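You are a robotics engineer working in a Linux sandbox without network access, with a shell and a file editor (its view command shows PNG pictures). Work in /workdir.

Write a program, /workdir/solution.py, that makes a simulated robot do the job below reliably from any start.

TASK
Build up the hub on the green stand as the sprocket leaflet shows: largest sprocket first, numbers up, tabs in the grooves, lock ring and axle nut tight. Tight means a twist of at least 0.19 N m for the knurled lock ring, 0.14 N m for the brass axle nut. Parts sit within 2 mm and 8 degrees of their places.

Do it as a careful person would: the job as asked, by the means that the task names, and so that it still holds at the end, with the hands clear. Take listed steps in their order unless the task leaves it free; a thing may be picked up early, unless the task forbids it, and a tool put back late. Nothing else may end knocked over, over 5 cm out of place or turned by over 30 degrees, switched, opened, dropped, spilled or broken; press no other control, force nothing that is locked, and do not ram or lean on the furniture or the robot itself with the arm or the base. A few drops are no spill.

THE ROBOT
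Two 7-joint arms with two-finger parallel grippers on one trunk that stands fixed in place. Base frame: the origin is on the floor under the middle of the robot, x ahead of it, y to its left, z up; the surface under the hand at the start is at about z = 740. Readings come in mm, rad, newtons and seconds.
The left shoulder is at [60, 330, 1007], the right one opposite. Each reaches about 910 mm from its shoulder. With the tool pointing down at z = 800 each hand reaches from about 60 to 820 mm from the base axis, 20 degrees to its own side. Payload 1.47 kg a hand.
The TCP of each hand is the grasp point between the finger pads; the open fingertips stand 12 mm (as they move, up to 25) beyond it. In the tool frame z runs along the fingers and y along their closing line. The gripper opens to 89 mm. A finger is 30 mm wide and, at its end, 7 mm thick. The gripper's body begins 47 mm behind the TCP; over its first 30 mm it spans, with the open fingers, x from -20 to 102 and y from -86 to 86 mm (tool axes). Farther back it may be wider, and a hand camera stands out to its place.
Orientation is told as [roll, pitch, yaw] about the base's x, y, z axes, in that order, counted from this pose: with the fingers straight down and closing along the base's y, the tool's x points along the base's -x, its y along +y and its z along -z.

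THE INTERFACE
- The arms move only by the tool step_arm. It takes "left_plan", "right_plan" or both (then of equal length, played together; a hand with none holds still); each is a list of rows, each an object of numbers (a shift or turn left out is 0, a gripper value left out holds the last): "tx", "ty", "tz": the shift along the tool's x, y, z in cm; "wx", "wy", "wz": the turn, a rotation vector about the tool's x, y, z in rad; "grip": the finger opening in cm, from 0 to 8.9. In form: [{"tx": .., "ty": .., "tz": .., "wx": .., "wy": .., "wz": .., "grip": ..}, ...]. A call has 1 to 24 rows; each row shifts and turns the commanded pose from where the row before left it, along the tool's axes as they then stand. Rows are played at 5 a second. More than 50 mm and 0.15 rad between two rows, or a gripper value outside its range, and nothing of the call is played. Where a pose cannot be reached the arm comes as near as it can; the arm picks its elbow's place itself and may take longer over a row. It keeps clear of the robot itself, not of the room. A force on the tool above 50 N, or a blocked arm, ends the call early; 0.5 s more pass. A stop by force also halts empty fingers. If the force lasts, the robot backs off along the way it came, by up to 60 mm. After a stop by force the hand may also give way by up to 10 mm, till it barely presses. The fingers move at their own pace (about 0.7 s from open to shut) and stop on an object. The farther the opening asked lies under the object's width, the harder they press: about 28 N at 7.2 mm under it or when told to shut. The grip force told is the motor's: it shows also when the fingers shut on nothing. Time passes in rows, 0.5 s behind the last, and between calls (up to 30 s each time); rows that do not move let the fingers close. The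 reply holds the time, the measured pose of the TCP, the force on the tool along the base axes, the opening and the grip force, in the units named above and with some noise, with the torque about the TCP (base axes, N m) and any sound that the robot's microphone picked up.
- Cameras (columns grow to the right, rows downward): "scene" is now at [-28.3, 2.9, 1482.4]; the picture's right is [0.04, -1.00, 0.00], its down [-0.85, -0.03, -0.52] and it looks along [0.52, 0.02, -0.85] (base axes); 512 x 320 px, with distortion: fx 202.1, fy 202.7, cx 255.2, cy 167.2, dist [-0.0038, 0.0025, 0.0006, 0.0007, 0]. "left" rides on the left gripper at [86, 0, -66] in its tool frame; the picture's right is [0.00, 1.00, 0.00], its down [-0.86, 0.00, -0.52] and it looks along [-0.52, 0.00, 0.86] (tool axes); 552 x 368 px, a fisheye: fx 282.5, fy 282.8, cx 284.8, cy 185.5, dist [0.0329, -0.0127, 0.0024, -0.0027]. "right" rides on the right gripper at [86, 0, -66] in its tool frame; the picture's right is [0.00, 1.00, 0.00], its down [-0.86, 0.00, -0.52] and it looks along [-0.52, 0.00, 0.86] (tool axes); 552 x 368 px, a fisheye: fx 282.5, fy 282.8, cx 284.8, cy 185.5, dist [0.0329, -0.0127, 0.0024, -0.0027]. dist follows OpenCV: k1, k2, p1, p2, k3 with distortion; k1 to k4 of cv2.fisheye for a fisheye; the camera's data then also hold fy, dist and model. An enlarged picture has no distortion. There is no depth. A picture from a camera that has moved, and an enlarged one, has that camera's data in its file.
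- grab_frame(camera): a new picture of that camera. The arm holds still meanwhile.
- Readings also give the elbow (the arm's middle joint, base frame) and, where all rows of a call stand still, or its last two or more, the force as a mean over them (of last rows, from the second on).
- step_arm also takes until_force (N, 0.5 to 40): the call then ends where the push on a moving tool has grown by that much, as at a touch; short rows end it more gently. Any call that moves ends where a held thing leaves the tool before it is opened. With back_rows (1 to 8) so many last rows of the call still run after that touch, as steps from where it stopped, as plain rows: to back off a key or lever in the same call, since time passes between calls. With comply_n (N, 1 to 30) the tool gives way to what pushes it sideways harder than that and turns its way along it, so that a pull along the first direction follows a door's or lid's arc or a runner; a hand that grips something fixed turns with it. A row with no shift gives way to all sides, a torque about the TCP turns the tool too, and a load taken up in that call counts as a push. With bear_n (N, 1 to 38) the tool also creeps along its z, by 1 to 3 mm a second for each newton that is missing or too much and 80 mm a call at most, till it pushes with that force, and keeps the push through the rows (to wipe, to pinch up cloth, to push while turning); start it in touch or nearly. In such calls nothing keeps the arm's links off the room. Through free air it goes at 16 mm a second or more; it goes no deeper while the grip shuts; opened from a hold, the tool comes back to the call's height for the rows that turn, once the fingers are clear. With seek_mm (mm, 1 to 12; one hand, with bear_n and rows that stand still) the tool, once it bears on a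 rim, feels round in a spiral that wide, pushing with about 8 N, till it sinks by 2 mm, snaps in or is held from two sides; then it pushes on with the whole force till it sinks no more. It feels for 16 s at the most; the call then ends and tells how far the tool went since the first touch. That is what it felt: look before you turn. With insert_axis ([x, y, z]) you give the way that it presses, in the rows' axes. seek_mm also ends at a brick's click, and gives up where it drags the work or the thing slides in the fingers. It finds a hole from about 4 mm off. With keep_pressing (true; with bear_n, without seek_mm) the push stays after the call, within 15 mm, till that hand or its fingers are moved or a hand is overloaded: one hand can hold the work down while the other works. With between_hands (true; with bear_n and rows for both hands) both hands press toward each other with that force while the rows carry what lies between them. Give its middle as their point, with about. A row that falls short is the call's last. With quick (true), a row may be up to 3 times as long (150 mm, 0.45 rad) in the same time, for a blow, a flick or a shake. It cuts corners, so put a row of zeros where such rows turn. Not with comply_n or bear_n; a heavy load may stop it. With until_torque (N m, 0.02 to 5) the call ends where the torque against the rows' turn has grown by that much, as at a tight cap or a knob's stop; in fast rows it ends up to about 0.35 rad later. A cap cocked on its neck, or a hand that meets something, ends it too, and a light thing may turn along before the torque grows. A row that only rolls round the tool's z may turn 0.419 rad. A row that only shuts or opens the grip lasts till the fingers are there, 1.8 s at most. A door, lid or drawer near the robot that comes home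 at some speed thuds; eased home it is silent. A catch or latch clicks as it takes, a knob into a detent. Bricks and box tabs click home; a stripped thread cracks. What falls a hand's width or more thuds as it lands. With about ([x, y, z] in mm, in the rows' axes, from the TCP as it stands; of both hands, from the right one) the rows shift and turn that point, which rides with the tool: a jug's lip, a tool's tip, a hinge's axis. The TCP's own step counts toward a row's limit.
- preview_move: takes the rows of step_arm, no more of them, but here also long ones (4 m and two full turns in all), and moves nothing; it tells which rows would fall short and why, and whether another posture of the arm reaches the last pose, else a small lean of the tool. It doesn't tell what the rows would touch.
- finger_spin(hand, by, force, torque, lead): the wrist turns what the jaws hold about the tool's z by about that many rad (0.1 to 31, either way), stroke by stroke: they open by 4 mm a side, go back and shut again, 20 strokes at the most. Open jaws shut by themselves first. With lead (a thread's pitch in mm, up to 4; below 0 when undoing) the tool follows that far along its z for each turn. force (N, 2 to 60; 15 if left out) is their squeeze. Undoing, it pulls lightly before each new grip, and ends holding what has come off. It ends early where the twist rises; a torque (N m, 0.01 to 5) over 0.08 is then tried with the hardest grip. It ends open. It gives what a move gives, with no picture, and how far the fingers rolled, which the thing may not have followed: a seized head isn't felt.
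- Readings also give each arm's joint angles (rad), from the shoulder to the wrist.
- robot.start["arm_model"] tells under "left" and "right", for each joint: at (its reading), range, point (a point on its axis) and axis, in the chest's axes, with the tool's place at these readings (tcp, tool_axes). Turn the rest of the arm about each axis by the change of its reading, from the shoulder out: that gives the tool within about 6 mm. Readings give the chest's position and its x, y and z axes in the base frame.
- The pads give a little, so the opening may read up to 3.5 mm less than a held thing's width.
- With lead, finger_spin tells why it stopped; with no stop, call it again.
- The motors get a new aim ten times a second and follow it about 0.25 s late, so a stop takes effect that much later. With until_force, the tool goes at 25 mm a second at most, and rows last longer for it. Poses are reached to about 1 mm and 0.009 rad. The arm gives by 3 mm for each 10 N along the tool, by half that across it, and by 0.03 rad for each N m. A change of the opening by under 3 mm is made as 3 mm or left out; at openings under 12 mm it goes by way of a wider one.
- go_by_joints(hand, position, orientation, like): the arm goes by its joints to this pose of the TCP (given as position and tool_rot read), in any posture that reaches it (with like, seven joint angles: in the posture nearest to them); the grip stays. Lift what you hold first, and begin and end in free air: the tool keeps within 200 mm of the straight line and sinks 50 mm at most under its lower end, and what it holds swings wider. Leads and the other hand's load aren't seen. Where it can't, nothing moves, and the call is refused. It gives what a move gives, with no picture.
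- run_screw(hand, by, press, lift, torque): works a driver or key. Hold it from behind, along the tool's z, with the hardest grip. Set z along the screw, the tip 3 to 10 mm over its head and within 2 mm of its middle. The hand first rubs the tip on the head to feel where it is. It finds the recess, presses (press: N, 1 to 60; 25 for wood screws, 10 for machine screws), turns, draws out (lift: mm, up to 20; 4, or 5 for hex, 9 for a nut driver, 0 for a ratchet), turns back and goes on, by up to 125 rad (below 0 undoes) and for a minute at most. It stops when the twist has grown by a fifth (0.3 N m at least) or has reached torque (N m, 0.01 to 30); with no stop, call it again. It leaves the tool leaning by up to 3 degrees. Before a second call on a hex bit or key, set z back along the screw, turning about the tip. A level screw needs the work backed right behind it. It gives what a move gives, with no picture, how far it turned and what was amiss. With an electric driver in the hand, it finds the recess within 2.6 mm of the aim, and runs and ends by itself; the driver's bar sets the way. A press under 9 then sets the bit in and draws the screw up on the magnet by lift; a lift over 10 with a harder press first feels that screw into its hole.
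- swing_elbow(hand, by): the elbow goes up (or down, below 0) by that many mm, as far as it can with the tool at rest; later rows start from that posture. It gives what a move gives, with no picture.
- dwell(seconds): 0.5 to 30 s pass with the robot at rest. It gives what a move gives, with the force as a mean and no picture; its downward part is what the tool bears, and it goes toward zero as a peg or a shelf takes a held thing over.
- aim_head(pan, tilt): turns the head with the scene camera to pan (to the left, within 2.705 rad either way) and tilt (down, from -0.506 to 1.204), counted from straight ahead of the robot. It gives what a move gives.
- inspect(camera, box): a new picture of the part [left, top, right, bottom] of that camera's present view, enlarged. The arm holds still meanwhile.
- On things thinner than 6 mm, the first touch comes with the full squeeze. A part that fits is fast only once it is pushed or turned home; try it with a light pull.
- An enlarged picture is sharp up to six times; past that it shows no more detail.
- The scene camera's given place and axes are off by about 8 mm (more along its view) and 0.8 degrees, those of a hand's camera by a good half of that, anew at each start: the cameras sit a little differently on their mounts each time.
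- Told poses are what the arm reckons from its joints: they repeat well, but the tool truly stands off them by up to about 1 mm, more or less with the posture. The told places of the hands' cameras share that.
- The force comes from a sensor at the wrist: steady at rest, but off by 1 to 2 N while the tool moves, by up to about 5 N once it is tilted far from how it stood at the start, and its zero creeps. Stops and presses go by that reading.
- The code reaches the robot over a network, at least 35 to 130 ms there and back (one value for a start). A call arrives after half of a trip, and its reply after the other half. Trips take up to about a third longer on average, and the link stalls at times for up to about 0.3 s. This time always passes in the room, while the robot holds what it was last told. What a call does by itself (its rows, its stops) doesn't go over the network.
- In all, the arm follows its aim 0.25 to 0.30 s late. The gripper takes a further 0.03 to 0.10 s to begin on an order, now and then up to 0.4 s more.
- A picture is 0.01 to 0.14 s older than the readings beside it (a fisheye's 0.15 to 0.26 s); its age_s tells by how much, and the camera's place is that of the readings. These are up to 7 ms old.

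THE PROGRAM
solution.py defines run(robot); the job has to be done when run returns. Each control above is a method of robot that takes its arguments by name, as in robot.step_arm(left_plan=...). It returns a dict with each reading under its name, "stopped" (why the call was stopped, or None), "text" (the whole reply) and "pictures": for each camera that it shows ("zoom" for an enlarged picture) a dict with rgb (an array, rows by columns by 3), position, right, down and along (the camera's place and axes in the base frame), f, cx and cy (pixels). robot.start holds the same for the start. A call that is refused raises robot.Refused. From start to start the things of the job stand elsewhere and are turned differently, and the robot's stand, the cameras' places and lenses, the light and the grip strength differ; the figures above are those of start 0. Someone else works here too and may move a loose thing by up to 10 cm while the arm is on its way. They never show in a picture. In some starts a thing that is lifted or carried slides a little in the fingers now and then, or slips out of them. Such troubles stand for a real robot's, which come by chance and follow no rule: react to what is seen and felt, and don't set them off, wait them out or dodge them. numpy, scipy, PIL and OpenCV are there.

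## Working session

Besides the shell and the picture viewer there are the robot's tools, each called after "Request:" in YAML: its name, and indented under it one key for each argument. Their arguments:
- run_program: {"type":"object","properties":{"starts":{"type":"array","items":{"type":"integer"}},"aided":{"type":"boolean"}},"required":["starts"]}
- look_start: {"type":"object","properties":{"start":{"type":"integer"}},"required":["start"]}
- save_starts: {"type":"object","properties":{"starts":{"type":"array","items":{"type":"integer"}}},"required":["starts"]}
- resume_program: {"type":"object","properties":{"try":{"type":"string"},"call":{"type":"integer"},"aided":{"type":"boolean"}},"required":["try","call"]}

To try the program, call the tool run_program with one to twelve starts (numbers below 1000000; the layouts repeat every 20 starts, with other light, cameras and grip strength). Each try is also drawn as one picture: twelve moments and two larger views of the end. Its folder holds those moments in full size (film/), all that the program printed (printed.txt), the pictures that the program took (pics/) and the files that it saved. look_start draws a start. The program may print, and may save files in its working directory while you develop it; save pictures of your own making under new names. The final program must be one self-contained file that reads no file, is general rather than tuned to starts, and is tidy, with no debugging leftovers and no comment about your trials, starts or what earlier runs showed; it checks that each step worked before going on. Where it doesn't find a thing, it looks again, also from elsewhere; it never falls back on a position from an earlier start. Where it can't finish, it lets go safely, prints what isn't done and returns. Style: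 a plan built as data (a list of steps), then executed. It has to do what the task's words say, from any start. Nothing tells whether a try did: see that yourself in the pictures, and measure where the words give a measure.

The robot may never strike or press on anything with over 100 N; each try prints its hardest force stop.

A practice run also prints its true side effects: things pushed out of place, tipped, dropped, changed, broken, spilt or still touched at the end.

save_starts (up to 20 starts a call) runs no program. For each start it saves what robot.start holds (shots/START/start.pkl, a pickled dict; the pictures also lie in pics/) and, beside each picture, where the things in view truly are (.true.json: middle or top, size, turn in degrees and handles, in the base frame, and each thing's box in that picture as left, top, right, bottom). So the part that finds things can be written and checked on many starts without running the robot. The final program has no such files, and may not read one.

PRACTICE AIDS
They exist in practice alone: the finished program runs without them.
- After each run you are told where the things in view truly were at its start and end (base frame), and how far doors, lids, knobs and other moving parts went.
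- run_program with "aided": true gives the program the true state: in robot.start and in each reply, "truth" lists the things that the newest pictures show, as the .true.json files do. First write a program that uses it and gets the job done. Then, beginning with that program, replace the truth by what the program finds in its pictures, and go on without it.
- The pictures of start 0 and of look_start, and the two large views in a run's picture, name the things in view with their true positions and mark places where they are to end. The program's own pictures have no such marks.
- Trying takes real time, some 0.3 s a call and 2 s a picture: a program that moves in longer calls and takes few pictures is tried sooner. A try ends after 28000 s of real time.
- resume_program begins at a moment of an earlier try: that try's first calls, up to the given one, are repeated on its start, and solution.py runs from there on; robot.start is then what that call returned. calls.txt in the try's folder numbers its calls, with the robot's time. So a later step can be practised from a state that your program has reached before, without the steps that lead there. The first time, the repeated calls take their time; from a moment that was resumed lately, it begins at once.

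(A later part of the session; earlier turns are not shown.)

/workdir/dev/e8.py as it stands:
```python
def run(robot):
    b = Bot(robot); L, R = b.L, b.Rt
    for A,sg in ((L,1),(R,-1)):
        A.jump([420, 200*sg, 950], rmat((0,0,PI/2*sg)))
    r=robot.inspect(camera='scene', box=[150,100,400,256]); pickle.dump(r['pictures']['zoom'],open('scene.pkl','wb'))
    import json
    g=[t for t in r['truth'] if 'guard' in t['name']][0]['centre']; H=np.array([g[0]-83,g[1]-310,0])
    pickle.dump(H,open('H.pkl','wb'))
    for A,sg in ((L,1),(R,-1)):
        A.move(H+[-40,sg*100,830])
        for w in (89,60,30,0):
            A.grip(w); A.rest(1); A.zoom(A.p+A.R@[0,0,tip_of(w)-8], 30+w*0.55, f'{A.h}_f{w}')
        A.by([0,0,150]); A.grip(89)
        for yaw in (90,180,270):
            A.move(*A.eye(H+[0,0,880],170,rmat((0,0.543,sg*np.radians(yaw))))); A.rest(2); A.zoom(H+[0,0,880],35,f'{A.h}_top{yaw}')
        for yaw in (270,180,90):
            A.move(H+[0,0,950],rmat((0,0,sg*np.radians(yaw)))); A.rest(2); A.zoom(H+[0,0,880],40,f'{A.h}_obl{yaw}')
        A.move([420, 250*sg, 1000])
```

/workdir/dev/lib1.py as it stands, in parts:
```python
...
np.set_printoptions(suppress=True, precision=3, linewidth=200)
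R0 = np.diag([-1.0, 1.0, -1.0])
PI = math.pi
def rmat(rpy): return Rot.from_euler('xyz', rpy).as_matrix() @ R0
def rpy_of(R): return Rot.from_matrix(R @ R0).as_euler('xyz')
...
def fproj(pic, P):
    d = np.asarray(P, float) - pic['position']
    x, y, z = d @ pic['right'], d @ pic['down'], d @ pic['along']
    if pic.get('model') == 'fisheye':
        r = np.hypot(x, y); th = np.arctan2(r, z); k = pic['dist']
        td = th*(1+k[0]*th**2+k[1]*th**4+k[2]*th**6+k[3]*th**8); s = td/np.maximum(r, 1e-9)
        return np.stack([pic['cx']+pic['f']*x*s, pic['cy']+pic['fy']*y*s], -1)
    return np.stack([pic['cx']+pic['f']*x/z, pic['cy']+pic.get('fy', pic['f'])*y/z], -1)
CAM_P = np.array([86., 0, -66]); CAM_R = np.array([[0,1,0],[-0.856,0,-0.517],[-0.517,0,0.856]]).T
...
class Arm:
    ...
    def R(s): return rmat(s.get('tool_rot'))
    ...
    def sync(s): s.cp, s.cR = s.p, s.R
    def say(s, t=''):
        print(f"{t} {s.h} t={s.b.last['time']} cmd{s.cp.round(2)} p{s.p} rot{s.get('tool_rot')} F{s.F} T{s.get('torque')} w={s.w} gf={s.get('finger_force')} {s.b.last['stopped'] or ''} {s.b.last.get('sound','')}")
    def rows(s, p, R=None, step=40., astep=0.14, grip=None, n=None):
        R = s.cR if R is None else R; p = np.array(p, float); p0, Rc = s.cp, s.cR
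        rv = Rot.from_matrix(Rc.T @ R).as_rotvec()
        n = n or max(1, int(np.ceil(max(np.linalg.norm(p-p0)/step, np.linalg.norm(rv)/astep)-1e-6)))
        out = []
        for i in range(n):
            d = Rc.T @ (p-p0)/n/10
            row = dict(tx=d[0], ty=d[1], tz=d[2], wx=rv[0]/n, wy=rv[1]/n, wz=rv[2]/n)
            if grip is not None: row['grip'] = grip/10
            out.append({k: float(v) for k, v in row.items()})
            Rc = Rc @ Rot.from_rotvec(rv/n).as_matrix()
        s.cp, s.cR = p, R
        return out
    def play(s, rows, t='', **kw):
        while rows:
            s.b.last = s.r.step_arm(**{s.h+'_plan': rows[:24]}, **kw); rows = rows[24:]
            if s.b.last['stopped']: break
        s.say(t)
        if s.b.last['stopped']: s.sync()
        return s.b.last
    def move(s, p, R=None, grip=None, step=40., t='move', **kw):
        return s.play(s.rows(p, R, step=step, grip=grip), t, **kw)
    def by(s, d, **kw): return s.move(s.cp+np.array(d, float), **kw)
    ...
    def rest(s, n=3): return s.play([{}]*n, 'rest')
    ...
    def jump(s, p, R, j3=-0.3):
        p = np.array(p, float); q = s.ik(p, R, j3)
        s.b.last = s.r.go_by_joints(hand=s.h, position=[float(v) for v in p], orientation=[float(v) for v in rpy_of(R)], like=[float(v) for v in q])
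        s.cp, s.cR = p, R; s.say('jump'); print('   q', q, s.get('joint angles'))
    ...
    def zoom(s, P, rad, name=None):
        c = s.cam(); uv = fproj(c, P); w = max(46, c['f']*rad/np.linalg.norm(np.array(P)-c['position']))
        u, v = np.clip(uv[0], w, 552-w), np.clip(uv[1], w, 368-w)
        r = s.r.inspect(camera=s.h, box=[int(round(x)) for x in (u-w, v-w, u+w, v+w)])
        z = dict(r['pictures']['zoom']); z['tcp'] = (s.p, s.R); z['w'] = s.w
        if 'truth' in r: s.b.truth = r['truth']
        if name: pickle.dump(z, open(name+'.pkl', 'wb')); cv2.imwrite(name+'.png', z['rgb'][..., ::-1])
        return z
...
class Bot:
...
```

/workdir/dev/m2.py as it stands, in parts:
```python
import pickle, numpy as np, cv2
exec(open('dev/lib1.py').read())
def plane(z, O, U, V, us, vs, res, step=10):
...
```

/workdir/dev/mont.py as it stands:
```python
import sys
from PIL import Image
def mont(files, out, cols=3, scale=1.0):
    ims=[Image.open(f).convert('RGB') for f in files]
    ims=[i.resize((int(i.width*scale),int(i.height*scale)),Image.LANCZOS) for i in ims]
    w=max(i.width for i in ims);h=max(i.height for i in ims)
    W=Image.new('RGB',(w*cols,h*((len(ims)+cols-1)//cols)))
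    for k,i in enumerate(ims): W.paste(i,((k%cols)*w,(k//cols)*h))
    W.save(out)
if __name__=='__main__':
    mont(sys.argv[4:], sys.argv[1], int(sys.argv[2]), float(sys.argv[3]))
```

Request:
run_program:
  starts: [3,9,14]
  aided: true

```text
start 3: the program crashed; ended at 8 s after 7 calls; force stops 0; side effects: none; picture: runs/010_start3/film.png
truly, at the start (base frame, mm): spoke guard middle [568.0, 270.0, 762.0], turned -90.0 degrees; twenty-eight-tooth sprocket middle [572.0, 120.0, 762.0], turned -90.0 degrees; spacer ring middle [352.0, 181.0, 760.0], turned -90.0 degrees; twenty-four-tooth sprocket middle [575.0, -340.0, 762.0], turned -90.0 degrees; spacer ring middle [358.0, 111.0, 760.0], turned -90.0 degrees; twenty-one-tooth sprocket middle [410.0, 265.0, 762.0], turned -90.0 degrees; spacer ring middle [358.0, 41.0, 760.0], turned -90.0 degrees; nineteen-tooth sprocket middle [585.0, -210.0, 762.0], turned -90.0 degrees; spacer ring middle [358.0, -123.0, 760.0], turned -90.0 degrees; seventeen-tooth sprocket middle [445.0, 139.0, 762.0], turned -90.0 degrees; spacer ring middle [365.0, -190.0, 760.0], turned -90.0 degrees; fifteen-tooth sprocket middle [485.0, -191.0, 762.0], turned -90.0 degrees; spacer ring middle [368.0, -258.0, 760.0], turned -90.0 degrees; thirteen-tooth sprocket middle [362.0, -41.0, 762.0], turned -90.0 degrees; spacer ring middle [380.0, -326.0, 760.0], turned -90.0 degrees; twelve-tooth sprocket middle [468.0, -286.0, 762.0], turned -90.0 degrees
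truly, at the end (base frame, mm): spoke guard middle [568.0, 270.0, 762.0], turned -90.0 degrees; twenty-eight-tooth sprocket middle [572.0, 120.0, 762.0], turned -90.0 degrees; spacer ring middle [352.0, 181.0, 760.0], turned -90.0 degrees; twenty-four-tooth sprocket middle [575.0, -340.0, 762.0], turned -90.0 degrees; spacer ring middle [358.0, 111.0, 760.0], turned -90.0 degrees; twenty-one-tooth sprocket middle [410.0, 265.0, 762.0], turned -90.0 degrees; spacer ring middle [358.0, 41.0, 760.0], turned -90.0 degrees; nineteen-tooth sprocket middle [585.0, -210.0, 762.0], turned -90.0 degrees; spacer ring middle [358.0, -123.0, 760.0], turned -90.0 degrees; seventeen-tooth sprocket middle [445.0, 139.0, 762.0], turned -90.0 degrees; spacer ring middle [365.0, -190.0, 760.0], turned -90.0 degrees; fifteen-tooth sprocket middle [485.0, -191.0, 762.0], turned -90.0 degrees; spacer ring middle [368.0, -258.0, 760.0], turned -90.0 degrees; thirteen-tooth sprocket middle [362.0, -41.0, 762.0], turned -90.0 degrees; spacer ring middle [380.0, -326.0, 760.0], turned -90.0 degrees; twelve-tooth sprocket middle [468.0, -286.0, 762.0], turned -90.0 degrees
jump left t=2.3 cmd[420. 200. 950.] p[420.5 200.  950.2] rot[ 0.    -0.003  1.575] F[-0.3  0.3  0.1] T[-0.05 -0.04  0.01] w=88.8 gf=0.1  
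   q [ 0.667 -0.284 -0.3    2.372 -0.096  1.044 -1.144] [ 0.665 -0.281 -0.297  2.368 -0.098  1.047 -1.14 ]
jump right t=4.5 cmd[ 420. -200.  950.] p[ 419.9 -200.   949.7] rot[ 0.     0.003 -1.572] F[-0.5 -0.3  0. ] T[ 0.03 -0.08  0.01] w=88.8 gf=0.0  
   q [ 0.667 -0.284 -0.3    2.372 -0.096  1.044 -1.144] [ 0.654 -0.284 -0.29   2.374 -0.089  1.042 -1.148]
move left t=6.5 cmd[445.  60. 830.] p[444.5  60.5 829.6] rot[ 0.002 -0.003  1.573] F[-0.8  0.3 -0.4] T[-0.04 -0.11  0.01] w=88.8 gf=0.0  
grip left t=7.4 cmd[445.  60. 830.] p[444.9  60.2 829.9] rot[ 0.    -0.002  1.573] F[-0.6  0.3 -0.3] T[-0.05 -0.1   0.  ] w=88.8 gf=0.1  
rest left t=8.2 cmd[445.  60. 830.] p[444.9  60.2 830. ] rot[ 0.    -0.002  1.573] F[-0.6  0.4 -0.1] T[-0.07 -0.09  0.  ] w=88.8 gf=0.0  
Traceback (most recent call last):
  File "solution.py", line 113, in run
    A.grip(w); A.rest(1); A.zoom(A.p+A.R@[0,0,tip_of(w)-8], 30+w*0.55, f'{A.h}_f{w}')
                          ~~~~~~^^^^^^^^^^^^^^^^^^^^^^^^^^^^^^^^^^^^^^^^^^^^^^^^^^^^^
  File "solution.py", line 86, in zoom
    r = s.r.inspect(camera=s.h, box=[int(round(x)) for x in (u-w, v-w, u+w, v+w)])
Refused: -34 is not a number from 0 to 368

start 9: the program crashed; ended at 8 s after 7 calls; force stops 0; side effects: none; picture: runs/010_start9/film.png
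truly, at the start (base frame, mm): spoke guard middle [468.0, 320.0, 762.0], turned -90.0 degrees; twenty-eight-tooth sprocket middle [472.0, 170.0, 762.0], turned -90.0 degrees; spacer ring middle [252.0, 231.0, 760.0], turned -90.0 degrees; twenty-four-tooth sprocket middle [475.0, -290.0, 762.0], turned -90.0 degrees; spacer ring middle [258.0, 161.0, 760.0], turned -90.0 degrees; twenty-one-tooth sprocket middle [310.0, 315.0, 762.0], turned -90.0 degrees; spacer ring middle [258.0, 91.0, 760.0], turned -90.0 degrees; nineteen-tooth sprocket middle [485.0, -160.0, 762.0], turned -90.0 degrees; spacer ring middle [258.0, -73.0, 760.0], turned -90.0 degrees; seventeen-tooth sprocket middle [345.0, 189.0, 762.0], turned -90.0 degrees; spacer ring middle [265.0, -141.0, 760.0], turned -90.0 degrees; fifteen-tooth sprocket middle [385.0, -141.0, 762.0], turned -90.0 degrees; spacer ring middle [268.0, -209.0, 760.0], turned -90.0 degrees; thirteen-tooth sprocket middle [262.0, 9.0, 762.0], turned -90.0 degrees; spacer ring middle [280.0, -277.0, 760.0], turned -90.0 degrees; twelve-tooth sprocket middle [368.0, -236.0, 762.0], turned -90.0 degrees
truly, at the end (base frame, mm): spoke guard middle [468.0, 320.0, 762.0], turned -90.0 degrees; twenty-eight-tooth sprocket middle [472.0, 170.0, 762.0], turned -90.0 degrees; spacer ring middle [252.0, 231.0, 760.0], turned -90.0 degrees; twenty-four-tooth sprocket middle [475.0, -290.0, 762.0], turned -90.0 degrees; spacer ring middle [258.0, 161.0, 760.0], turned -90.0 degrees; twenty-one-tooth sprocket middle [310.0, 315.0, 762.0], turned -90.0 degrees; spacer ring middle [258.0, 91.0, 760.0], turned -90.0 degrees; nineteen-tooth sprocket middle [485.0, -160.0, 762.0], turned -90.0 degrees; spacer ring middle [258.0,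 -73.0, 760.0], turned -90.0 degrees; seventeen-tooth sprocket middle [345.0, 189.0, 762.0], turned -90.0 degrees; spacer ring middle [265.0, -141.0, 760.0], turned -90.0 degrees; fifteen-tooth sprocket middle [385.0, -141.0, 762.0], turned -90.0 degrees; spacer ring middle [268.0, -209.0, 760.0], turned -90.0 degrees; thirteen-tooth sprocket middle [262.0, 9.0, 762.0], turned -90.0 degrees; spacer ring middle [280.0, -277.0, 760.0], turned -90.0 degrees; twelve-tooth sprocket middle [368.0, -236.0, 762.0], turned -90.0 degrees
jump left t=2.1 cmd[420. 200. 950.] p[420.2 199.6 949.9] rot[ 0.    -0.002  1.569] F[-0.1 -0.2  0.2] T[ 0.02 -0.01  0.01] w=88.7 gf=0.0  
   q [ 0.667 -0.284 -0.3    2.372 -0.096  1.044 -1.144] [ 0.651 -0.281 -0.283  2.37  -0.093  1.044 -1.148]
jump right t=4.5 cmd[ 420. -200.  950.] p[ 419.6 -200.3  949.6] rot[-0.002  0.    -1.575] F[-0.2  0.   0.1] T[ 0.01 -0.02  0.  ] w=88.7 gf=0.1  
   q [ 0.667 -0.284 -0.3    2.372 -0.096  1.044 -1.144] [ 0.639 -0.283 -0.276  2.372 -0.087  1.045 -1.148]
move left t=6.2 cmd[345. 110. 830.] p[344.2 110.2 829.6] rot[-0.002 -0.005  1.568] F[-0.5  0.6 -0.1] T[-0.09 -0.07  0.  ] w=88.7 gf=0.1  
grip left t=7.0 cmd[345. 110. 830.] p[344.5 110.4 830.1] rot[-0.002 -0.002  1.568] F[-0.1  0.4 -0.1] T[-0.07 -0.01  0.  ] w=88.7 gf=0.1  
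rest left t=7.8 cmd[345. 110. 830.] p[344.7 110.3 830.6] rot[-0.002 -0.002  1.568] F[-0.2  0.  -0.1] T[-0.01 -0.04  0.  ] w=88.7 gf=0.1  
Traceback (most recent call last):
  File "solution.py", line 113, in run
    A.grip(w); A.rest(1); A.zoom(A.p+A.R@[0,0,tip_of(w)-8], 30+w*0.55, f'{A.h}_f{w}')
                          ~~~~~~^^^^^^^^^^^^^^^^^^^^^^^^^^^^^^^^^^^^^^^^^^^^^^^^^^^^^
  File "solution.py", line 86, in zoom
    r = s.r.inspect(camera=s.h, box=[int(round(x)) for x in (u-w, v-w, u+w, v+w)])
Refused: -34 is not a number from 0 to 368

start 14: the program crashed; ended at 8 s after 7 calls; force stops 0; side effects: none; picture: runs/010_start14/film.png
truly, at the start (base frame, mm): spoke guard middle [468.0, 320.0, 762.0], turned -90.0 degrees; twenty-eight-tooth sprocket middle [472.0, 170.0, 762.0], turned -90.0 degrees; spacer ring middle [252.0, 231.0, 760.0], turned -90.0 degrees; twenty-four-tooth sprocket middle [475.0, -290.0, 762.0], turned -90.0 degrees; spacer ring middle [258.0, 161.0, 760.0], turned -90.0 degrees; twenty-one-tooth sprocket middle [310.0, 315.0, 762.0], turned -90.0 degrees; spacer ring middle [258.0, 91.0, 760.0], turned -90.0 degrees; nineteen-tooth sprocket middle [485.0, -160.0, 762.0], turned -90.0 degrees; spacer ring middle [258.0, -73.0, 760.0], turned -90.0 degrees; seventeen-tooth sprocket middle [345.0, 189.0, 762.0], turned -90.0 degrees; spacer ring middle [265.0, -141.0, 760.0], turned -90.0 degrees; fifteen-tooth sprocket middle [385.0, -141.0, 762.0], turned -90.0 degrees; spacer ring middle [268.0, -209.0, 760.0], turned -90.0 degrees; thirteen-tooth sprocket middle [262.0, 9.0, 762.0], turned -90.0 degrees; spacer ring middle [280.0, -277.0, 760.0], turned -90.0 degrees; twelve-tooth sprocket middle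 [368.0, -236.0, 762.0], turned -90.0 degrees
truly, at the end (base frame, mm): spoke guard middle [468.0, 320.0, 762.0], turned -90.0 degrees; twenty-eight-tooth sprocket middle [472.0, 170.0, 762.0], turned -90.0 degrees; spacer ring middle [252.0, 231.0, 760.0], turned -90.0 degrees; twenty-four-tooth sprocket middle [475.0, -290.0, 762.0], turned -90.0 degrees; spacer ring middle [258.0, 161.0, 760.0], turned -90.0 degrees; twenty-one-tooth sprocket middle [310.0, 315.0, 762.0], turned -90.0 degrees; spacer ring middle [258.0, 91.0, 760.0], turned -90.0 degrees; nineteen-tooth sprocket middle [485.0, -160.0, 762.0], turned -90.0 degrees; spacer ring middle [258.0, -73.0, 760.0], turned -90.0 degrees; seventeen-tooth sprocket middle [345.0, 189.0, 762.0], turned -90.0 degrees; spacer ring middle [265.0, -141.0, 760.0], turned -90.0 degrees; fifteen-tooth sprocket middle [385.0, -141.0, 762.0], turned -90.0 degrees; spacer ring middle [268.0, -209.0, 760.0], turned -90.0 degrees; thirteen-tooth sprocket middle [262.0, 9.0, 762.0], turned -90.0 degrees; spacer ring middle [280.0, -277.0, 760.0], turned -90.0 degrees; twelve-tooth sprocket middle [368.0, -236.0, 762.0], turned -90.0 degrees
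jump left t=2.5 cmd[420. 200. 950.] p[419.8 200.2 949.9] rot[ 0.    -0.005  1.571] F[0.  0.  0.1] T[ 0.   -0.01  0.  ] w=89.0 gf=0.0  
   q [ 0.667 -0.284 -0.3    2.372 -0.096  1.044 -1.144] [ 0.649 -0.283 -0.283  2.372 -0.096  1.045 -1.145]
jump right t=4.8 cmd[ 420. -200.  950.] p[ 419.5 -199.6  949.5] rot[ 0.     0.    -1.571] F[ 0.2  0.4 -0.5] T[-0.05  0.03  0.01] w=89.0 gf=0.1  
   q [ 0.667 -0.284 -0.3    2.372 -0.096  1.044 -1.144] [ 0.648 -0.283 -0.281  2.374 -0.089  1.042 -1.148]
move left t=6.4 cmd[345. 110. 830.] p[344.8 109.6 829.9] rot[0.    0.    1.573] F[-0.1  0.  -0.1] T[-0.01 -0.01  0.  ] w=89.0 gf=0.0  
grip left t=7.2 cmd[345. 110. 830.] p[345.1 110.1 829.8] rot[0.    0.002 1.573] F[-0.1  0.1  0. ] T[-0.02 -0.02  0.  ] w=89.0 gf=0.2  
rest left t=8.0 cmd[345. 110. 830.] p[345.2 110.  829.9] rot[0.    0.002 1.571] F[-0.1  0.1 -0.1] T[-0.02 -0.01  0.  ] w=89.0 gf=0.0  
Traceback (most recent call last):
  File "solution.py", line 113, in run
    A.grip(w); A.rest(1); A.zoom(A.p+A.R@[0,0,tip_of(w)-8], 30+w*0.55, f'{A.h}_f{w}')
                          ~~~~~~^^^^^^^^^^^^^^^^^^^^^^^^^^^^^^^^^^^^^^^^^^^^^^^^^^^^^
  File "solution.py", line 86, in zoom
    r = s.r.inspect(camera=s.h, box=[int(round(x)) for x in (u-w, v-w, u+w, v+w)])
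Refused: -34 is not a number from 0 to 368
```

```bash
cd /workdir; python3 - <<'EOF'
s=open('dev/lib1.py').read()
s=s.replace("""        u, v = np.clip(uv[0], w, 552-w), np.clip(uv[1], w, 368-w)
        r = s.r.inspect(camera=s.h, box=[int(round(x)) for x in (u-w, v-w, u+w, v+w)])""","""        u, v = uv; wv = min(w, 184); v = np.clip(v, wv, 368-wv); u = np.clip(u, w, 552-w)
        r = s.r.inspect(camera=s.h, box=[int(round(x)) for x in (u-w, v-wv, u+w, v+wv)])""")
s=s.replace("R0 = np.diag","""import builtins
_LOG = open('log.txt', 'a')
def print(*a): builtins.print(*a, file=_LOG, flush=True)
R0 = np.diag""",1)
s=s.replace("""        if s.b.last['stopped']: s.sync()
""","""        if s.b.last['stopped']:
            d = s.cp - s.p0; n = np.linalg.norm(d)
            s.cp = s.p0 + d*((s.p-s.p0)@d)/n**2 if n > 1e-6 else s.p
""").replace("p0, Rc = s.cp, s.cR\n","p0, Rc = s.cp, s.cR; s.p0 = p0\n").replace("{s.b.last['stopped'] or ''}","{(s.b.last['stopped'] or '')[:70]}")
open('dev/lib1.py','w').write(s)
EOF
cat dev/lib1.py dev/e8.py > solution.py
```

```text
(no output)
```

Request:
run_program:
  starts: [3,14]
  aided: true

```text
start 3: the program ran to its end; ended at 81 s after 71 calls; force stops 0; side effects: none; picture: runs/011_start3/film.png
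truly, at the start (base frame, mm): spoke guard middle [568.0, 270.0, 762.0], turned -90.0 degrees; twenty-eight-tooth sprocket middle [572.0, 120.0, 762.0], turned -90.0 degrees; spacer ring middle [352.0, 181.0, 760.0], turned -90.0 degrees; twenty-four-tooth sprocket middle [575.0, -340.0, 762.0], turned -90.0 degrees; spacer ring middle [358.0, 111.0, 760.0], turned -90.0 degrees; twenty-one-tooth sprocket middle [410.0, 265.0, 762.0], turned -90.0 degrees; spacer ring middle [358.0, 41.0, 760.0], turned -90.0 degrees; nineteen-tooth sprocket middle [585.0, -210.0, 762.0], turned -90.0 degrees; spacer ring middle [358.0, -123.0, 760.0], turned -90.0 degrees; seventeen-tooth sprocket middle [445.0, 139.0, 762.0], turned -90.0 degrees; spacer ring middle [365.0, -190.0, 760.0], turned -90.0 degrees; fifteen-tooth sprocket middle [485.0, -191.0, 762.0], turned -90.0 degrees; spacer ring middle [368.0, -258.0, 760.0], turned -90.0 degrees; thirteen-tooth sprocket middle [362.0, -41.0, 762.0], turned -90.0 degrees; spacer ring middle [380.0, -326.0, 760.0], turned -90.0 degrees; twelve-tooth sprocket middle [468.0, -286.0, 762.0], turned -90.0 degrees
truly, at the end (base frame, mm): spoke guard middle [568.0, 270.0, 762.0], turned -90.0 degrees; twenty-eight-tooth sprocket middle [572.0, 120.0, 762.0], turned -90.0 degrees; spacer ring middle [352.0, 181.0, 760.0], turned -90.0 degrees; twenty-four-tooth sprocket middle [575.0, -340.0, 762.0], turned -90.0 degrees; spacer ring middle [358.0, 111.0, 760.0], turned -90.0 degrees; twenty-one-tooth sprocket middle [410.0, 265.0, 762.0], turned -90.0 degrees; spacer ring middle [358.0, 41.0, 760.0], turned -90.0 degrees; nineteen-tooth sprocket middle [585.0, -210.0, 762.0], turned -90.0 degrees; spacer ring middle [358.0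, -123.0, 760.0], turned -90.0 degrees; seventeen-tooth sprocket middle [445.0, 139.0, 762.0], turned -90.0 degrees; spacer ring middle [365.0, -190.0, 760.0], turned -90.0 degrees; fifteen-tooth sprocket middle [485.0, -191.0, 762.0], turned -90.0 degrees; spacer ring middle [368.0, -258.0, 760.0], turned -90.0 degrees; thirteen-tooth sprocket middle [362.0, -41.0, 762.0], turned -90.0 degrees; spacer ring middle [380.0, -326.0, 760.0], turned -90.0 degrees; twelve-tooth sprocket middle [468.0, -286.0, 762.0], turned -90.0 degrees

start 14: the program ran to its end; ended at 74 s after 71 calls; force stops 0; side effects: none; picture: runs/011_start14/film.png
truly, at the start (base frame, mm): spoke guard middle [468.0, 320.0, 762.0], turned -90.0 degrees; twenty-eight-tooth sprocket middle [472.0, 170.0, 762.0], turned -90.0 degrees; spacer ring middle [252.0, 231.0, 760.0], turned -90.0 degrees; twenty-four-tooth sprocket middle [475.0, -290.0, 762.0], turned -90.0 degrees; spacer ring middle [258.0, 161.0, 760.0], turned -90.0 degrees; twenty-one-tooth sprocket middle [310.0, 315.0, 762.0], turned -90.0 degrees; spacer ring middle [258.0, 91.0, 760.0], turned -90.0 degrees; nineteen-tooth sprocket middle [485.0, -160.0, 762.0], turned -90.0 degrees; spacer ring middle [258.0, -73.0, 760.0], turned -90.0 degrees; seventeen-tooth sprocket middle [345.0, 189.0, 762.0], turned -90.0 degrees; spacer ring middle [265.0, -141.0, 760.0], turned -90.0 degrees; fifteen-tooth sprocket middle [385.0, -141.0, 762.0], turned -90.0 degrees; spacer ring middle [268.0, -209.0, 760.0], turned -90.0 degrees; thirteen-tooth sprocket middle [262.0, 9.0, 762.0], turned -90.0 degrees; spacer ring middle [280.0, -277.0, 760.0], turned -90.0 degrees; twelve-tooth sprocket middle [368.0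, -236.0, 762.0], turned -90.0 degrees
truly, at the end (base frame, mm): spoke guard middle [468.0, 320.0, 762.0], turned -90.0 degrees; twenty-eight-tooth sprocket middle [472.0, 170.0, 762.0], turned -90.0 degrees; spacer ring middle [252.0, 231.0, 760.0], turned -90.0 degrees; twenty-four-tooth sprocket middle [475.0, -290.0, 762.0], turned -90.0 degrees; spacer ring middle [258.0, 161.0, 760.0], turned -90.0 degrees; twenty-one-tooth sprocket middle [310.0, 315.0, 762.0], turned -90.0 degrees; spacer ring middle [258.0, 91.0, 760.0], turned -90.0 degrees; nineteen-tooth sprocket middle [485.0, -160.0, 762.0], turned -90.0 degrees; spacer ring middle [258.0, -73.0, 760.0], turned -90.0 degrees; seventeen-tooth sprocket middle [345.0, 189.0, 762.0], turned -90.0 degrees; spacer ring middle [265.0, -141.0, 760.0], turned -90.0 degrees; fifteen-tooth sprocket middle [385.0, -141.0, 762.0], turned -90.0 degrees; spacer ring middle [268.0, -209.0, 760.0], turned -90.0 degrees; thirteen-tooth sprocket middle [262.0, 9.0, 762.0], turned -90.0 degrees; spacer ring middle [280.0, -277.0, 760.0], turned -90.0 degrees; twelve-tooth sprocket middle [368.0, -236.0, 762.0], turned -90.0 degrees
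```

```bash
cd /workdir; ls runs | tail -3; cd runs/011_start14;  python3 ../../dev/mont.py ../../pics/m.png 4 0.9 left_f*.png ../011_start3/right_f*.png left_obl90.png left_obl180.png right_top90.png ../011_start3/right_obl90.png
```

```text
010_start9
011_start14
011_start3
```

View /workdir/pics/m.png

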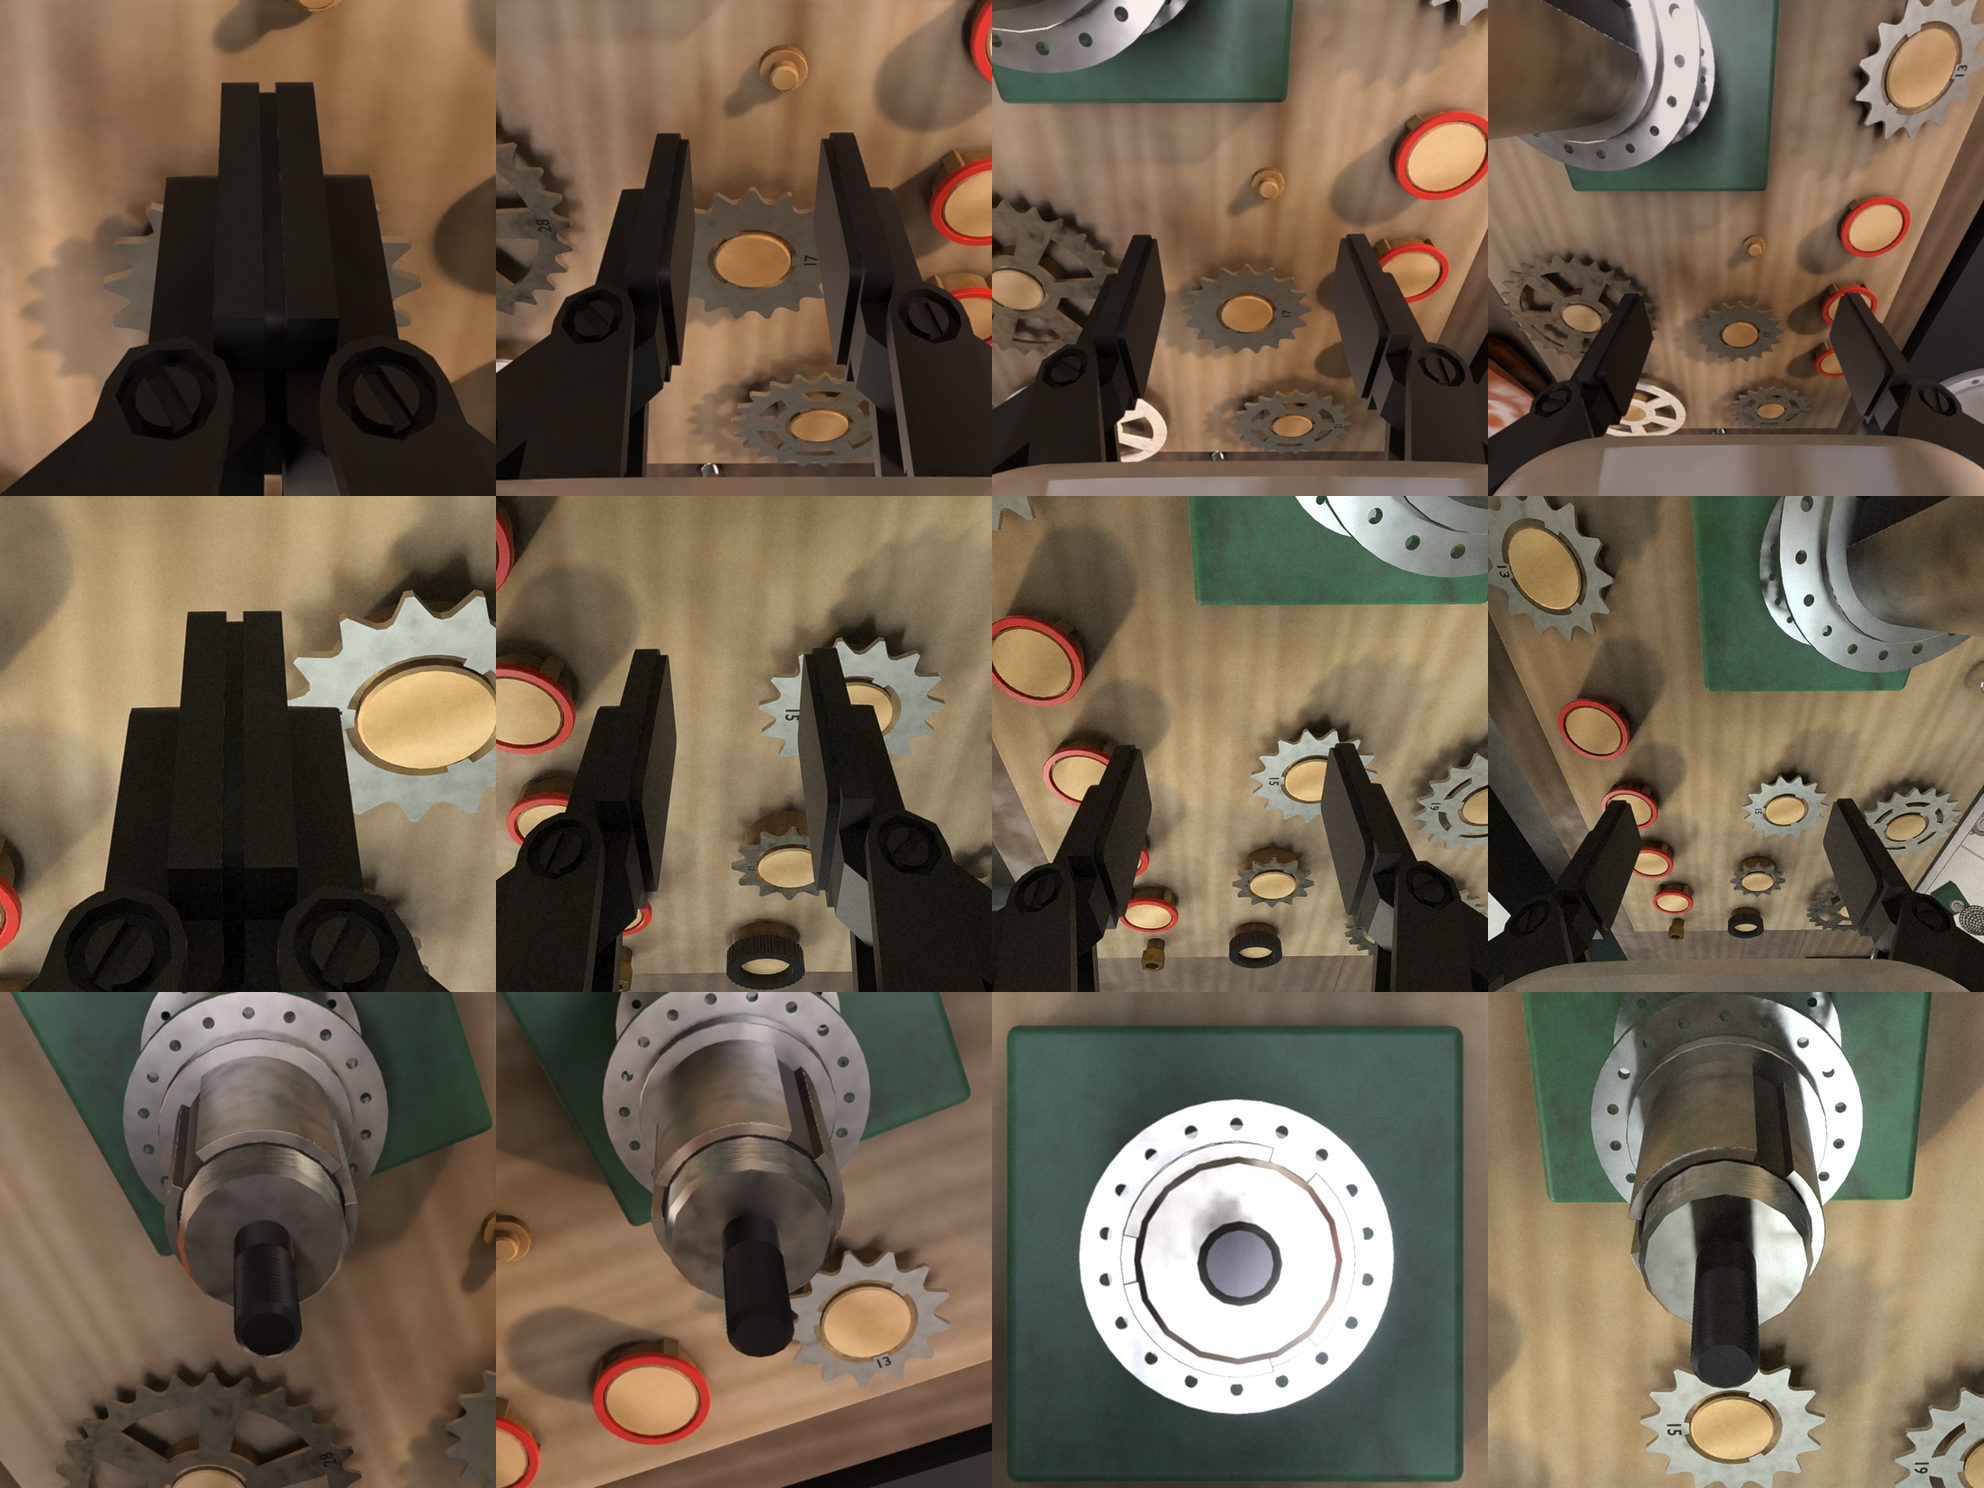

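```bash
cd /workdir; grep -A32 "left t=1[3-9]" runs/011_start14/log.txt | head -24 | cut -c1-130; python3 - <<'EOF'
import pickle,glob,numpy as np
exec(open('dev/lib1.py').read().replace("open('log.txt', 'a')","__import__('sys').stdout"))
for f in sorted(glob.glob('runs/011_start3/left*.pkl')):
    z=pickle.load(open(f,'rb')); p,R=z['tcp']
    C=R.T@np.array([z['right'],z['down'],z['along']]).T
    print(f[-14:], R.T@(z['position']-p), np.degrees(Rot.from_matrix(CAM_R.T@C).as_rotvec()), z['f'], z['w'])
EOF
```

```text
grip left t=13.3 cmd[345. 110. 830.] p[345.2 110.  829.9] rot[0.    0.002 1.573] F[-0.1  0.1 -0.1] T[-0.02 -0.01  0.  ] w=0.0 gf=2
rest left t=14.1 cmd[345. 110. 830.] p[345.2 110.  829.9] rot[0.    0.002 1.573] F[-0.1  0.2 -0.1] T[-0.04 -0.02  0.  ] w=0.0 gf=2
move left t=15.5 cmd[345. 110. 980.] p[344.7 110.2 980. ] rot[-0.002  0.004  1.571] F[-0.4  0.5  0.1] T[-0.08 -0.05  0.  ] w=0.0 g
grip left t=16.9 cmd[345. 110. 980.] p[344.8 110.1 980.1] rot[-0.002  0.004  1.571] F[-0.1  0.4  0. ] T[-0.06 -0.02  0.  ] w=89.0 
move left t=18.3 cmd[385.    49.47 949.06] p[384.9  49.6 948.9] rot[0.005 0.541 1.573] F[ 0.5  0.  -0.5] T[-0.04  0.04 -0.03] w=89
rest left t=19.3 cmd[385.    49.47 949.06] p[385.   49.3 949.1] rot[-0.002  0.543  1.569] F[-0.3  0.3 -0.1] T[-0.06 -0.04  0.02] w
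move left t=22.3 cmd[345.53  10.   949.06] p[345.3  10.5 948.3] rot[ 0.     0.541 -3.138] F[ 0.2  0.4 -0.7] T[-0.05 -0.03 -0.04] w
rest left t=23.3 cmd[345.53  10.   949.06] p[345.4  10.6 948.3] rot[ 0.002  0.541 -3.14 ] F[ 0.1  0.4 -0.7] T[-0.05 -0.04 -0.04] w
move left t=25.9 cmd[385.   -29.47 949.06] p[374.5 -18.8 948.4] rot[-0.007  0.544 -1.993] F[-0.1  0.3  0.1] T[-0.05  0.   -0.03] w
rest left t=26.9 cmd[385.   -29.47 949.06] p[374.5 -18.6 948.5] rot[-0.007  0.544 -1.995] F[0.  0.4 0. ] T[-0.04  0.01 -0.02] w=89
move left t=28.5 cmd[385.  10. 950.] p[390.1  17.3 949.9] rot[-0.002  0.004 -1.988] F[ 0.1  0.3 -0.1] T[-0.04  0.02  0.  ] w=89.0 
rest left t=29.5 cmd[385.  10. 950.] p[390.2  16.9 950.2] rot[-0.002  0.005 -1.988] F[-0.1 -0.1 -0.1] T[ 0.02 -0.01 -0.01] w=89.0 
move left t=32.6 cmd[385.  10. 950.] p[390.5  17.2 950.1] rot[-0.002  0.003  2.726] F[0.  0.1 0. ] T[-0.01 -0.01  0.  ] w=89.0 gf=
rest left t=33.6 cmd[385.  10. 950.] p[390.4  17.1 950. ] rot[-0.002  0.003  2.728] F[-0.1 -0.1 -0.1] T[ 0.01 -0.02  0.  ] w=89.0 
move left t=36.7 cmd[385.  10. 950.] p[390.8  17.4 949.9] rot[0.002 0.    1.154] F[-0.2  0.2  0.3] T[-0.04 -0.04  0.  ] w=89.0 gf=
rest left t=37.7 cmd[385.  10. 950.] p[390.9  17.3 949.9] rot[0.002 0.    1.155] F[-0.3  0.2 -0.1] T[-0.02 -0.05  0.  ] w=89.0 gf=
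move left t=39.8 cmd[ 420.  250. 1000.] p[520.2 222.6 999.9] rot[0.002 0.002 1.154] F[0.1 0.1 0.4] T[-0.02  0.01 -0.01] w=89.0 gf=
move right t=41.3 cmd[345. -90. 830.] p[344.9 -89.1 829.5] rot[ 0.    -0.004 -1.569] F[ 0.   0.3 -0.3] T[-0.03 -0.01  0.02] w=89.0
grip right t=42.1 cmd[345. -90. 830.] p[344.7 -90.6 830. ] rot[ 0.     0.    -1.569] F[ 0.   0.4 -0.3] T[-0.05  0.    0.01] w=89.0
rest right t=42.9 cmd[345. -90. 830.] p[344.8 -90.5 830.1] rot[ 0.     0.    -1.569] F[ 0.1  0.4 -0.5] T[-0.06  0.    0.01] w=89.0
grip right t=43.9 cmd[345. -90. 830.] p[344.8 -90.5 830.1] rot[ 0.     0.    -1.569] F[ 0.   0.3 -0.4] T[-0.04 -0.01  0.01] w=60.2
rest right t=44.7 cmd[345. -90. 830.] p[344.8 -90.5 830.1] rot[ 0.     0.    -1.569] F[ 0.1  0.3 -0.5] T[-0.04  0.01  0.01] w=60.2
grip right t=45.8 cmd[345. -90. 830.] p[344.8 -90.5 830.1] rot[ 0.     0.    -1.569] F[ 0.1  0.4 -0.5] T[-0.05  0.    0.  ] w=30.1
rest right t=46.6 cmd[345. -90. 830.] p[344.8 -90.5 830.1] rot[ 0.     0.    -1.569] F[ 0.   0.3 -0.5] T[-0.04 -0.01  0.01] w=30.1
t3/left_f0.pkl [ 87.768  -0.106 -66.476] [-0.006 -0.003  0.005] 976.3 0.0
3/left_f30.pkl [ 87.768  -0.106 -66.476] [-0.006 -0.003  0.005] 581.5 30.0
3/left_f60.pkl [ 87.768  -0.106 -66.476] [-0.006 -0.003  0.005] 395.4 60.1
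3/left_f89.pkl [ 87.768  -0.106 -66.476] [-0.006 -0.004  0.01 ] 268.8 88.8
eft_obl180.pkl [ 87.316   0.624 -66.351] [-0.051 -0.018 -0.013] 1059.9 88.8
eft_obl270.pkl [ 85.69    0.637 -66.699] [ 0.007  0.067 -0.022] 1092.0 88.8
left_obl90.pkl [ 87.097  -1.012 -66.764] [-0.03   0.058 -0.024] 1024.4 88.8
eft_top180.pkl [ 86.541   0.621 -66.709] [-0.051  0.06  -0.063] 1309.0 88.4
eft_top270.pkl [ 86.015   0.679 -66.963] [-0.01  -0.007 -0.129] 1295.2 88.8
left_top90.pkl [ 87.554   0.249 -65.925] [ 0.025 -0.006 -0.103] 1310.4 88.8
```

```bash
cd /workdir; cat > dev/env.py <<'EOF'
import pickle,glob,numpy as np,sys
exec(open('/workdir/dev/lib1.py').read().replace("open('log.txt', 'a')","sys.stdout"))
EOF
python3 - <<'EOF'
exec(open('dev/env.py').read())
for pat in ('runs/011_start3/left*.pkl','runs/011_start3/right*.pkl','runs/011_start14/right*.pkl','runs/009_start0/*.pkl','runs/007_start0/[hg]*.pkl'):
  print(pat)
  for f in sorted(glob.glob(pat)):
    if '_f' in f and not 'f0' in f: continue
    z=pickle.load(open(f,'rb')); p,R=z['tcp']
    R2=np.array([z['right'],z['down'],z['along']]).T@CAM_R.T
    print(f[-14:], p, np.degrees(rpy_of(R)).round(), 'base diff',(z['position']-p-R2@CAM_P).round(2), np.degrees(Rot.from_matrix(R2@R.T).as_rotvec()).round(2))
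EOF
```

```text
runs/011_start3/left*.pkl
t3/left_f0.pkl [444.9  60.2 830. ] [ 0. -0. 90.] base diff [ 0.12 -1.76  0.48] [ 0.01  0.   -0.01]
eft_obl180.pkl [493.3 -32.7 950.2] [  0.   0. 125.] base diff [ 0.23 -1.37  0.43] [0.05 0.01 0.  ]
eft_obl270.pkl [492.8 -32.7 949.8] [   0.    0. -145.] base diff [ 0.2  -0.8   0.69] [-0.03 -0.03  0.05]
left_obl90.pkl [499.3 -29.3 953.7] [ 0.  1. 36.] base diff [-0.3  -1.34  0.84] [ 0.05 -0.    0.05]
eft_top180.pkl [445.1 -39.6 949. ] [ -0.  32. 179.] base diff [-0.01 -0.77  0.91] [-0.06  0.05  0.06]
eft_top270.pkl [449.2 -55.3 946.7] [   5.   32. -146.] base diff [-0.09 -0.87  0.87] [-0.01  0.02  0.13]
left_top90.pkl [484.8  -0.3 949.5] [ 0. 31. 90.] base diff [-0.31 -1.41  0.72] [-0.02 -0.01  0.1 ]
runs/011_start3/right*.pkl
3/right_f0.pkl [ 445.  -140.3  829.9] [  0.   0. -90.] base diff [-0.35  0.91 -0.98] [-0.04 -0.03 -0.03]
ght_obl180.pkl [485.2 -40.5 950.6] [  0.   0. 180.] base diff [ 0.28  0.44 -0.84] [0.02 0.07 0.04]
ght_obl270.pkl [485.3 -40.3 949.9] [ 0.  0. 90.] base diff [-0.06  0.2  -1.  ] [-0.    0.04 -0.03]
ight_obl90.pkl [485.6 -40.6 949.9] [  0.   0. -90.] base diff [-0.35  1.14 -0.87] [-0.07 -0.05  0.1 ]
ght_top180.pkl [445.7 -40.2 948.9] [   0.   31. -180.] base diff [-0.15  0.47 -0.45] [-0.04  0.02  0.  ]
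ght_top270.pkl [484.6  -0.8 948.7] [ 0. 31. 90.] base diff [-0.18  0.37 -0.67] [-0.03  0.04  0.04]
ight_top90.pkl [485.  -79.5 949.4] [ -0.  31. -90.] base diff [-0.1   0.8  -0.64] [-0.04  0.02  0.01]
runs/011_start14/right*.pkl
4/right_f0.pkl [344.8 -90.5 830.1] [  0.   0. -90.] base diff [ 0.23  0.06 -0.25] [-0.03 -0.04  0.09]
ght_obl180.pkl [384.9   9.4 950. ] [  0.   0. 180.] base diff [ 0.78 -0.45 -0.59] [-0.   -0.06  0.08]
ght_obl270.pkl [385.1   9.4 950.3] [ 0.  0. 90.] base diff [ 0.09 -0.94 -0.22] [ 0.02 -0.09  0.09]
ight_obl90.pkl [384.6   9.4 950.2] [  0.   0. -90.] base diff [ 0.06  0.12 -0.47] [-0.01 -0.06  0.05]
ght_top180.pkl [345.6   9.8 949. ] [  -0.   31. -180.] base diff [ 0.2  -0.6  -0.04] [-0.01 -0.08  0.07]
ght_top270.pkl [384.5  49.6 948.9] [-0. 31. 90.] base diff [ 0.3  -0.73 -0.18] [ 0.03 -0.04  0.05]
ight_top90.pkl [384.5 -29.4 948.7] [  0.  31. -90.] base diff [ 0.34 -0.36 -0.23] [-0.02  0.02  0.11]
runs/009_start0/*.pkl
_start0/g1.pkl [513.5 272.1 780.9] [  1.  45. 151.] base diff [ 0.34 -1.18  0.72] [-0.07  0.    0.05]
_start0/g2.pkl [513.4 272.1 781. ] [  0.  45. 151.] base diff [ 0.37 -0.98  0.93] [-0.05  0.03  0.11]
_start0/g3.pkl [512.9 271.3 790.8] [  1.  45. 151.] base diff [ 0.63 -0.65  0.83] [0.   0.01 0.12]
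_start0/g4.pkl [513.5 271.3 961.6] [  1.  45. 151.] base diff [ 0.33 -0.75  0.51] [-0.11  0.01  0.07]
_start0/g5.pkl [432.  -37.6 962.9] [  1.  45. 151.] base diff [ 0.32 -0.99  0.53] [-0.07  0.02  0.06]
_start0/g6.pkl [432.  -37.6 962.9] [  1.  45. 151.] base diff [ 0.21 -0.98  0.53] [-0.07  0.02  0.06]
art0/hub45.pkl [435.  -39.2 949.1] [  0.  -0. -90.] base diff [ 0.86 -0.59  1.18] [-0.03 -0.01  0.15]
/hubtop180.pkl [394.6 -39.7 978.7] [   0.   31. -180.] base diff [ 0.61 -0.52  0.6 ] [-0.06  0.04  0.1 ]
/hubtop270.pkl [435.2 -78.9 979. ] [  0.  31. -90.] base diff [ 0.45 -0.47  0.75] [-0.14 -0.02  0.06]
0/hubtop90.pkl [433.9  -1.2 978.3] [ 0. 31. 90.] base diff [ 0.8  -0.7   0.51] [-0.07  0.04  0.1 ]
runs/007_start0/[hg]*.pkl
_start0/g0.pkl [ 439.7  129.2 1038.8] [  0. -59. -90.] base diff [ 0.7  -0.03  0.26] [-0.01  0.03  0.08]
art0/g0tip.pkl [ 439.7  129.2 1038.8] [  0. -59. -90.] base diff [ 0.7  -0.03  0.26] [-0.01  0.03  0.08]
start0/g41.pkl [ 439.7  129.2 1038.8] [  0. -59. -90.] base diff [ 0.69 -0.03  0.27] [-0.01  0.03  0.07]
start0/g89.pkl [ 439.8  129.4 1038.8] [  0. -59. -90.] base diff [ 0.61 -0.13  0.27] [-0.01  0.03  0.08]
art0/gside.pkl [ 439.7  129.2 1038.8] [  0. -59. -90.] base diff [ 0.69 -0.03  0.26] [-0.01  0.03  0.07]
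0/gsidetip.pkl [ 439.7  129.2 1038.8] [  0. -59. -90.] base diff [ 0.7  -0.03  0.26] [-0.01  0.03  0.08]
t0/hubside.pkl [445.3 112.3 909.7] [ -0. -52. -90.] base diff [ 0.67 -0.36  0.35] [-0.06  0.04  0.1 ]
0/hubside2.pkl [445.3 112.3 909.7] [ -0. -52. -90.] base diff [ 0.47 -0.36  0.15] [-0.06  0.05  0.11]
```

```bash
cd /workdir; cat > dev/e9.py <<'EOF'
def run(robot):
    b = Bot(robot); L, R = b.L, b.Rt
    R.jump([350, -400, 1020], rmat((0,0,-PI/2)))
    rng=np.random.default_rng(0)
    def err(t): builtins.print(t, (L.p-L.cp).round(2), np.degrees(Rot.from_matrix(L.R@L.cR.T).as_rotvec()).round(2), end=' | ')
    for k in range(8):
        Rm=rmat((0,PI/4*(k%2),rng.uniform(1.5,3)))
        P=np.array([435,-40,990])+rng.normal(0,10,3)
        if k%4==0: L.jump([440,200,1000],Rm)
        L.move(P,Rm); err('mv'); L.rest(2); err('r')
        L.play(L.rows(L.cp+[0,0,-4.8],step=1.2)+[{}]*2); err('s1.2')
        L.play(L.rows(L.cp+[0.3,0,-4.8],step=2.4)+[{}]*2); err('s2.4')
        L.by([0,0.3,-4.8],step=1.2,until_force=3); err('uf')
        builtins.print()
EOF
cat dev/lib1.py dev/e9.py > solution.py
cat > dev/vis.py <<'EOF'
from scipy import ndimage as ni
def sample(img, uv):
    sh = uv.shape[:-1]; m = uv.reshape(-1, 1, 2).astype(np.float32)
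    return np.stack([ni.map_coordinates(img[..., c], [m[:,0,1], m[:,0,0]], order=1, mode='nearest') for c in range(img.shape[2])], -1).reshape(*sh, -1)
def pin(z, Pc): return np.stack([z['cx']+z['f']*Pc[...,0]/Pc[...,2], z['cy']+z['f']*Pc[...,1]/Pc[...,2]], -1)
EOF
python3 - <<'EOF'
import pickle,cv2,numpy as np
ims=[]
for f,box in (('runs/011_start3/right_f30.pkl',(110,150,220,330)),('runs/011_start14/left_f30.pkl',(120,130,230,310)),('runs/011_start3/right_f60.pkl',(90,255,200,435))):
    z=pickle.load(open(f,'rb')); im=z['rgb'][box[1]:box[3],box[0]:box[2]]
    im=(255*(im/255.)**0.5).astype(np.uint8)
    ims.append(cv2.resize(im,None,fx=5,fy=5,interpolation=cv2.INTER_CUBIC))
cv2.imwrite('pics/m.png',np.hstack(ims)[...,::-1])
EOF
```

```text
(no output)
```

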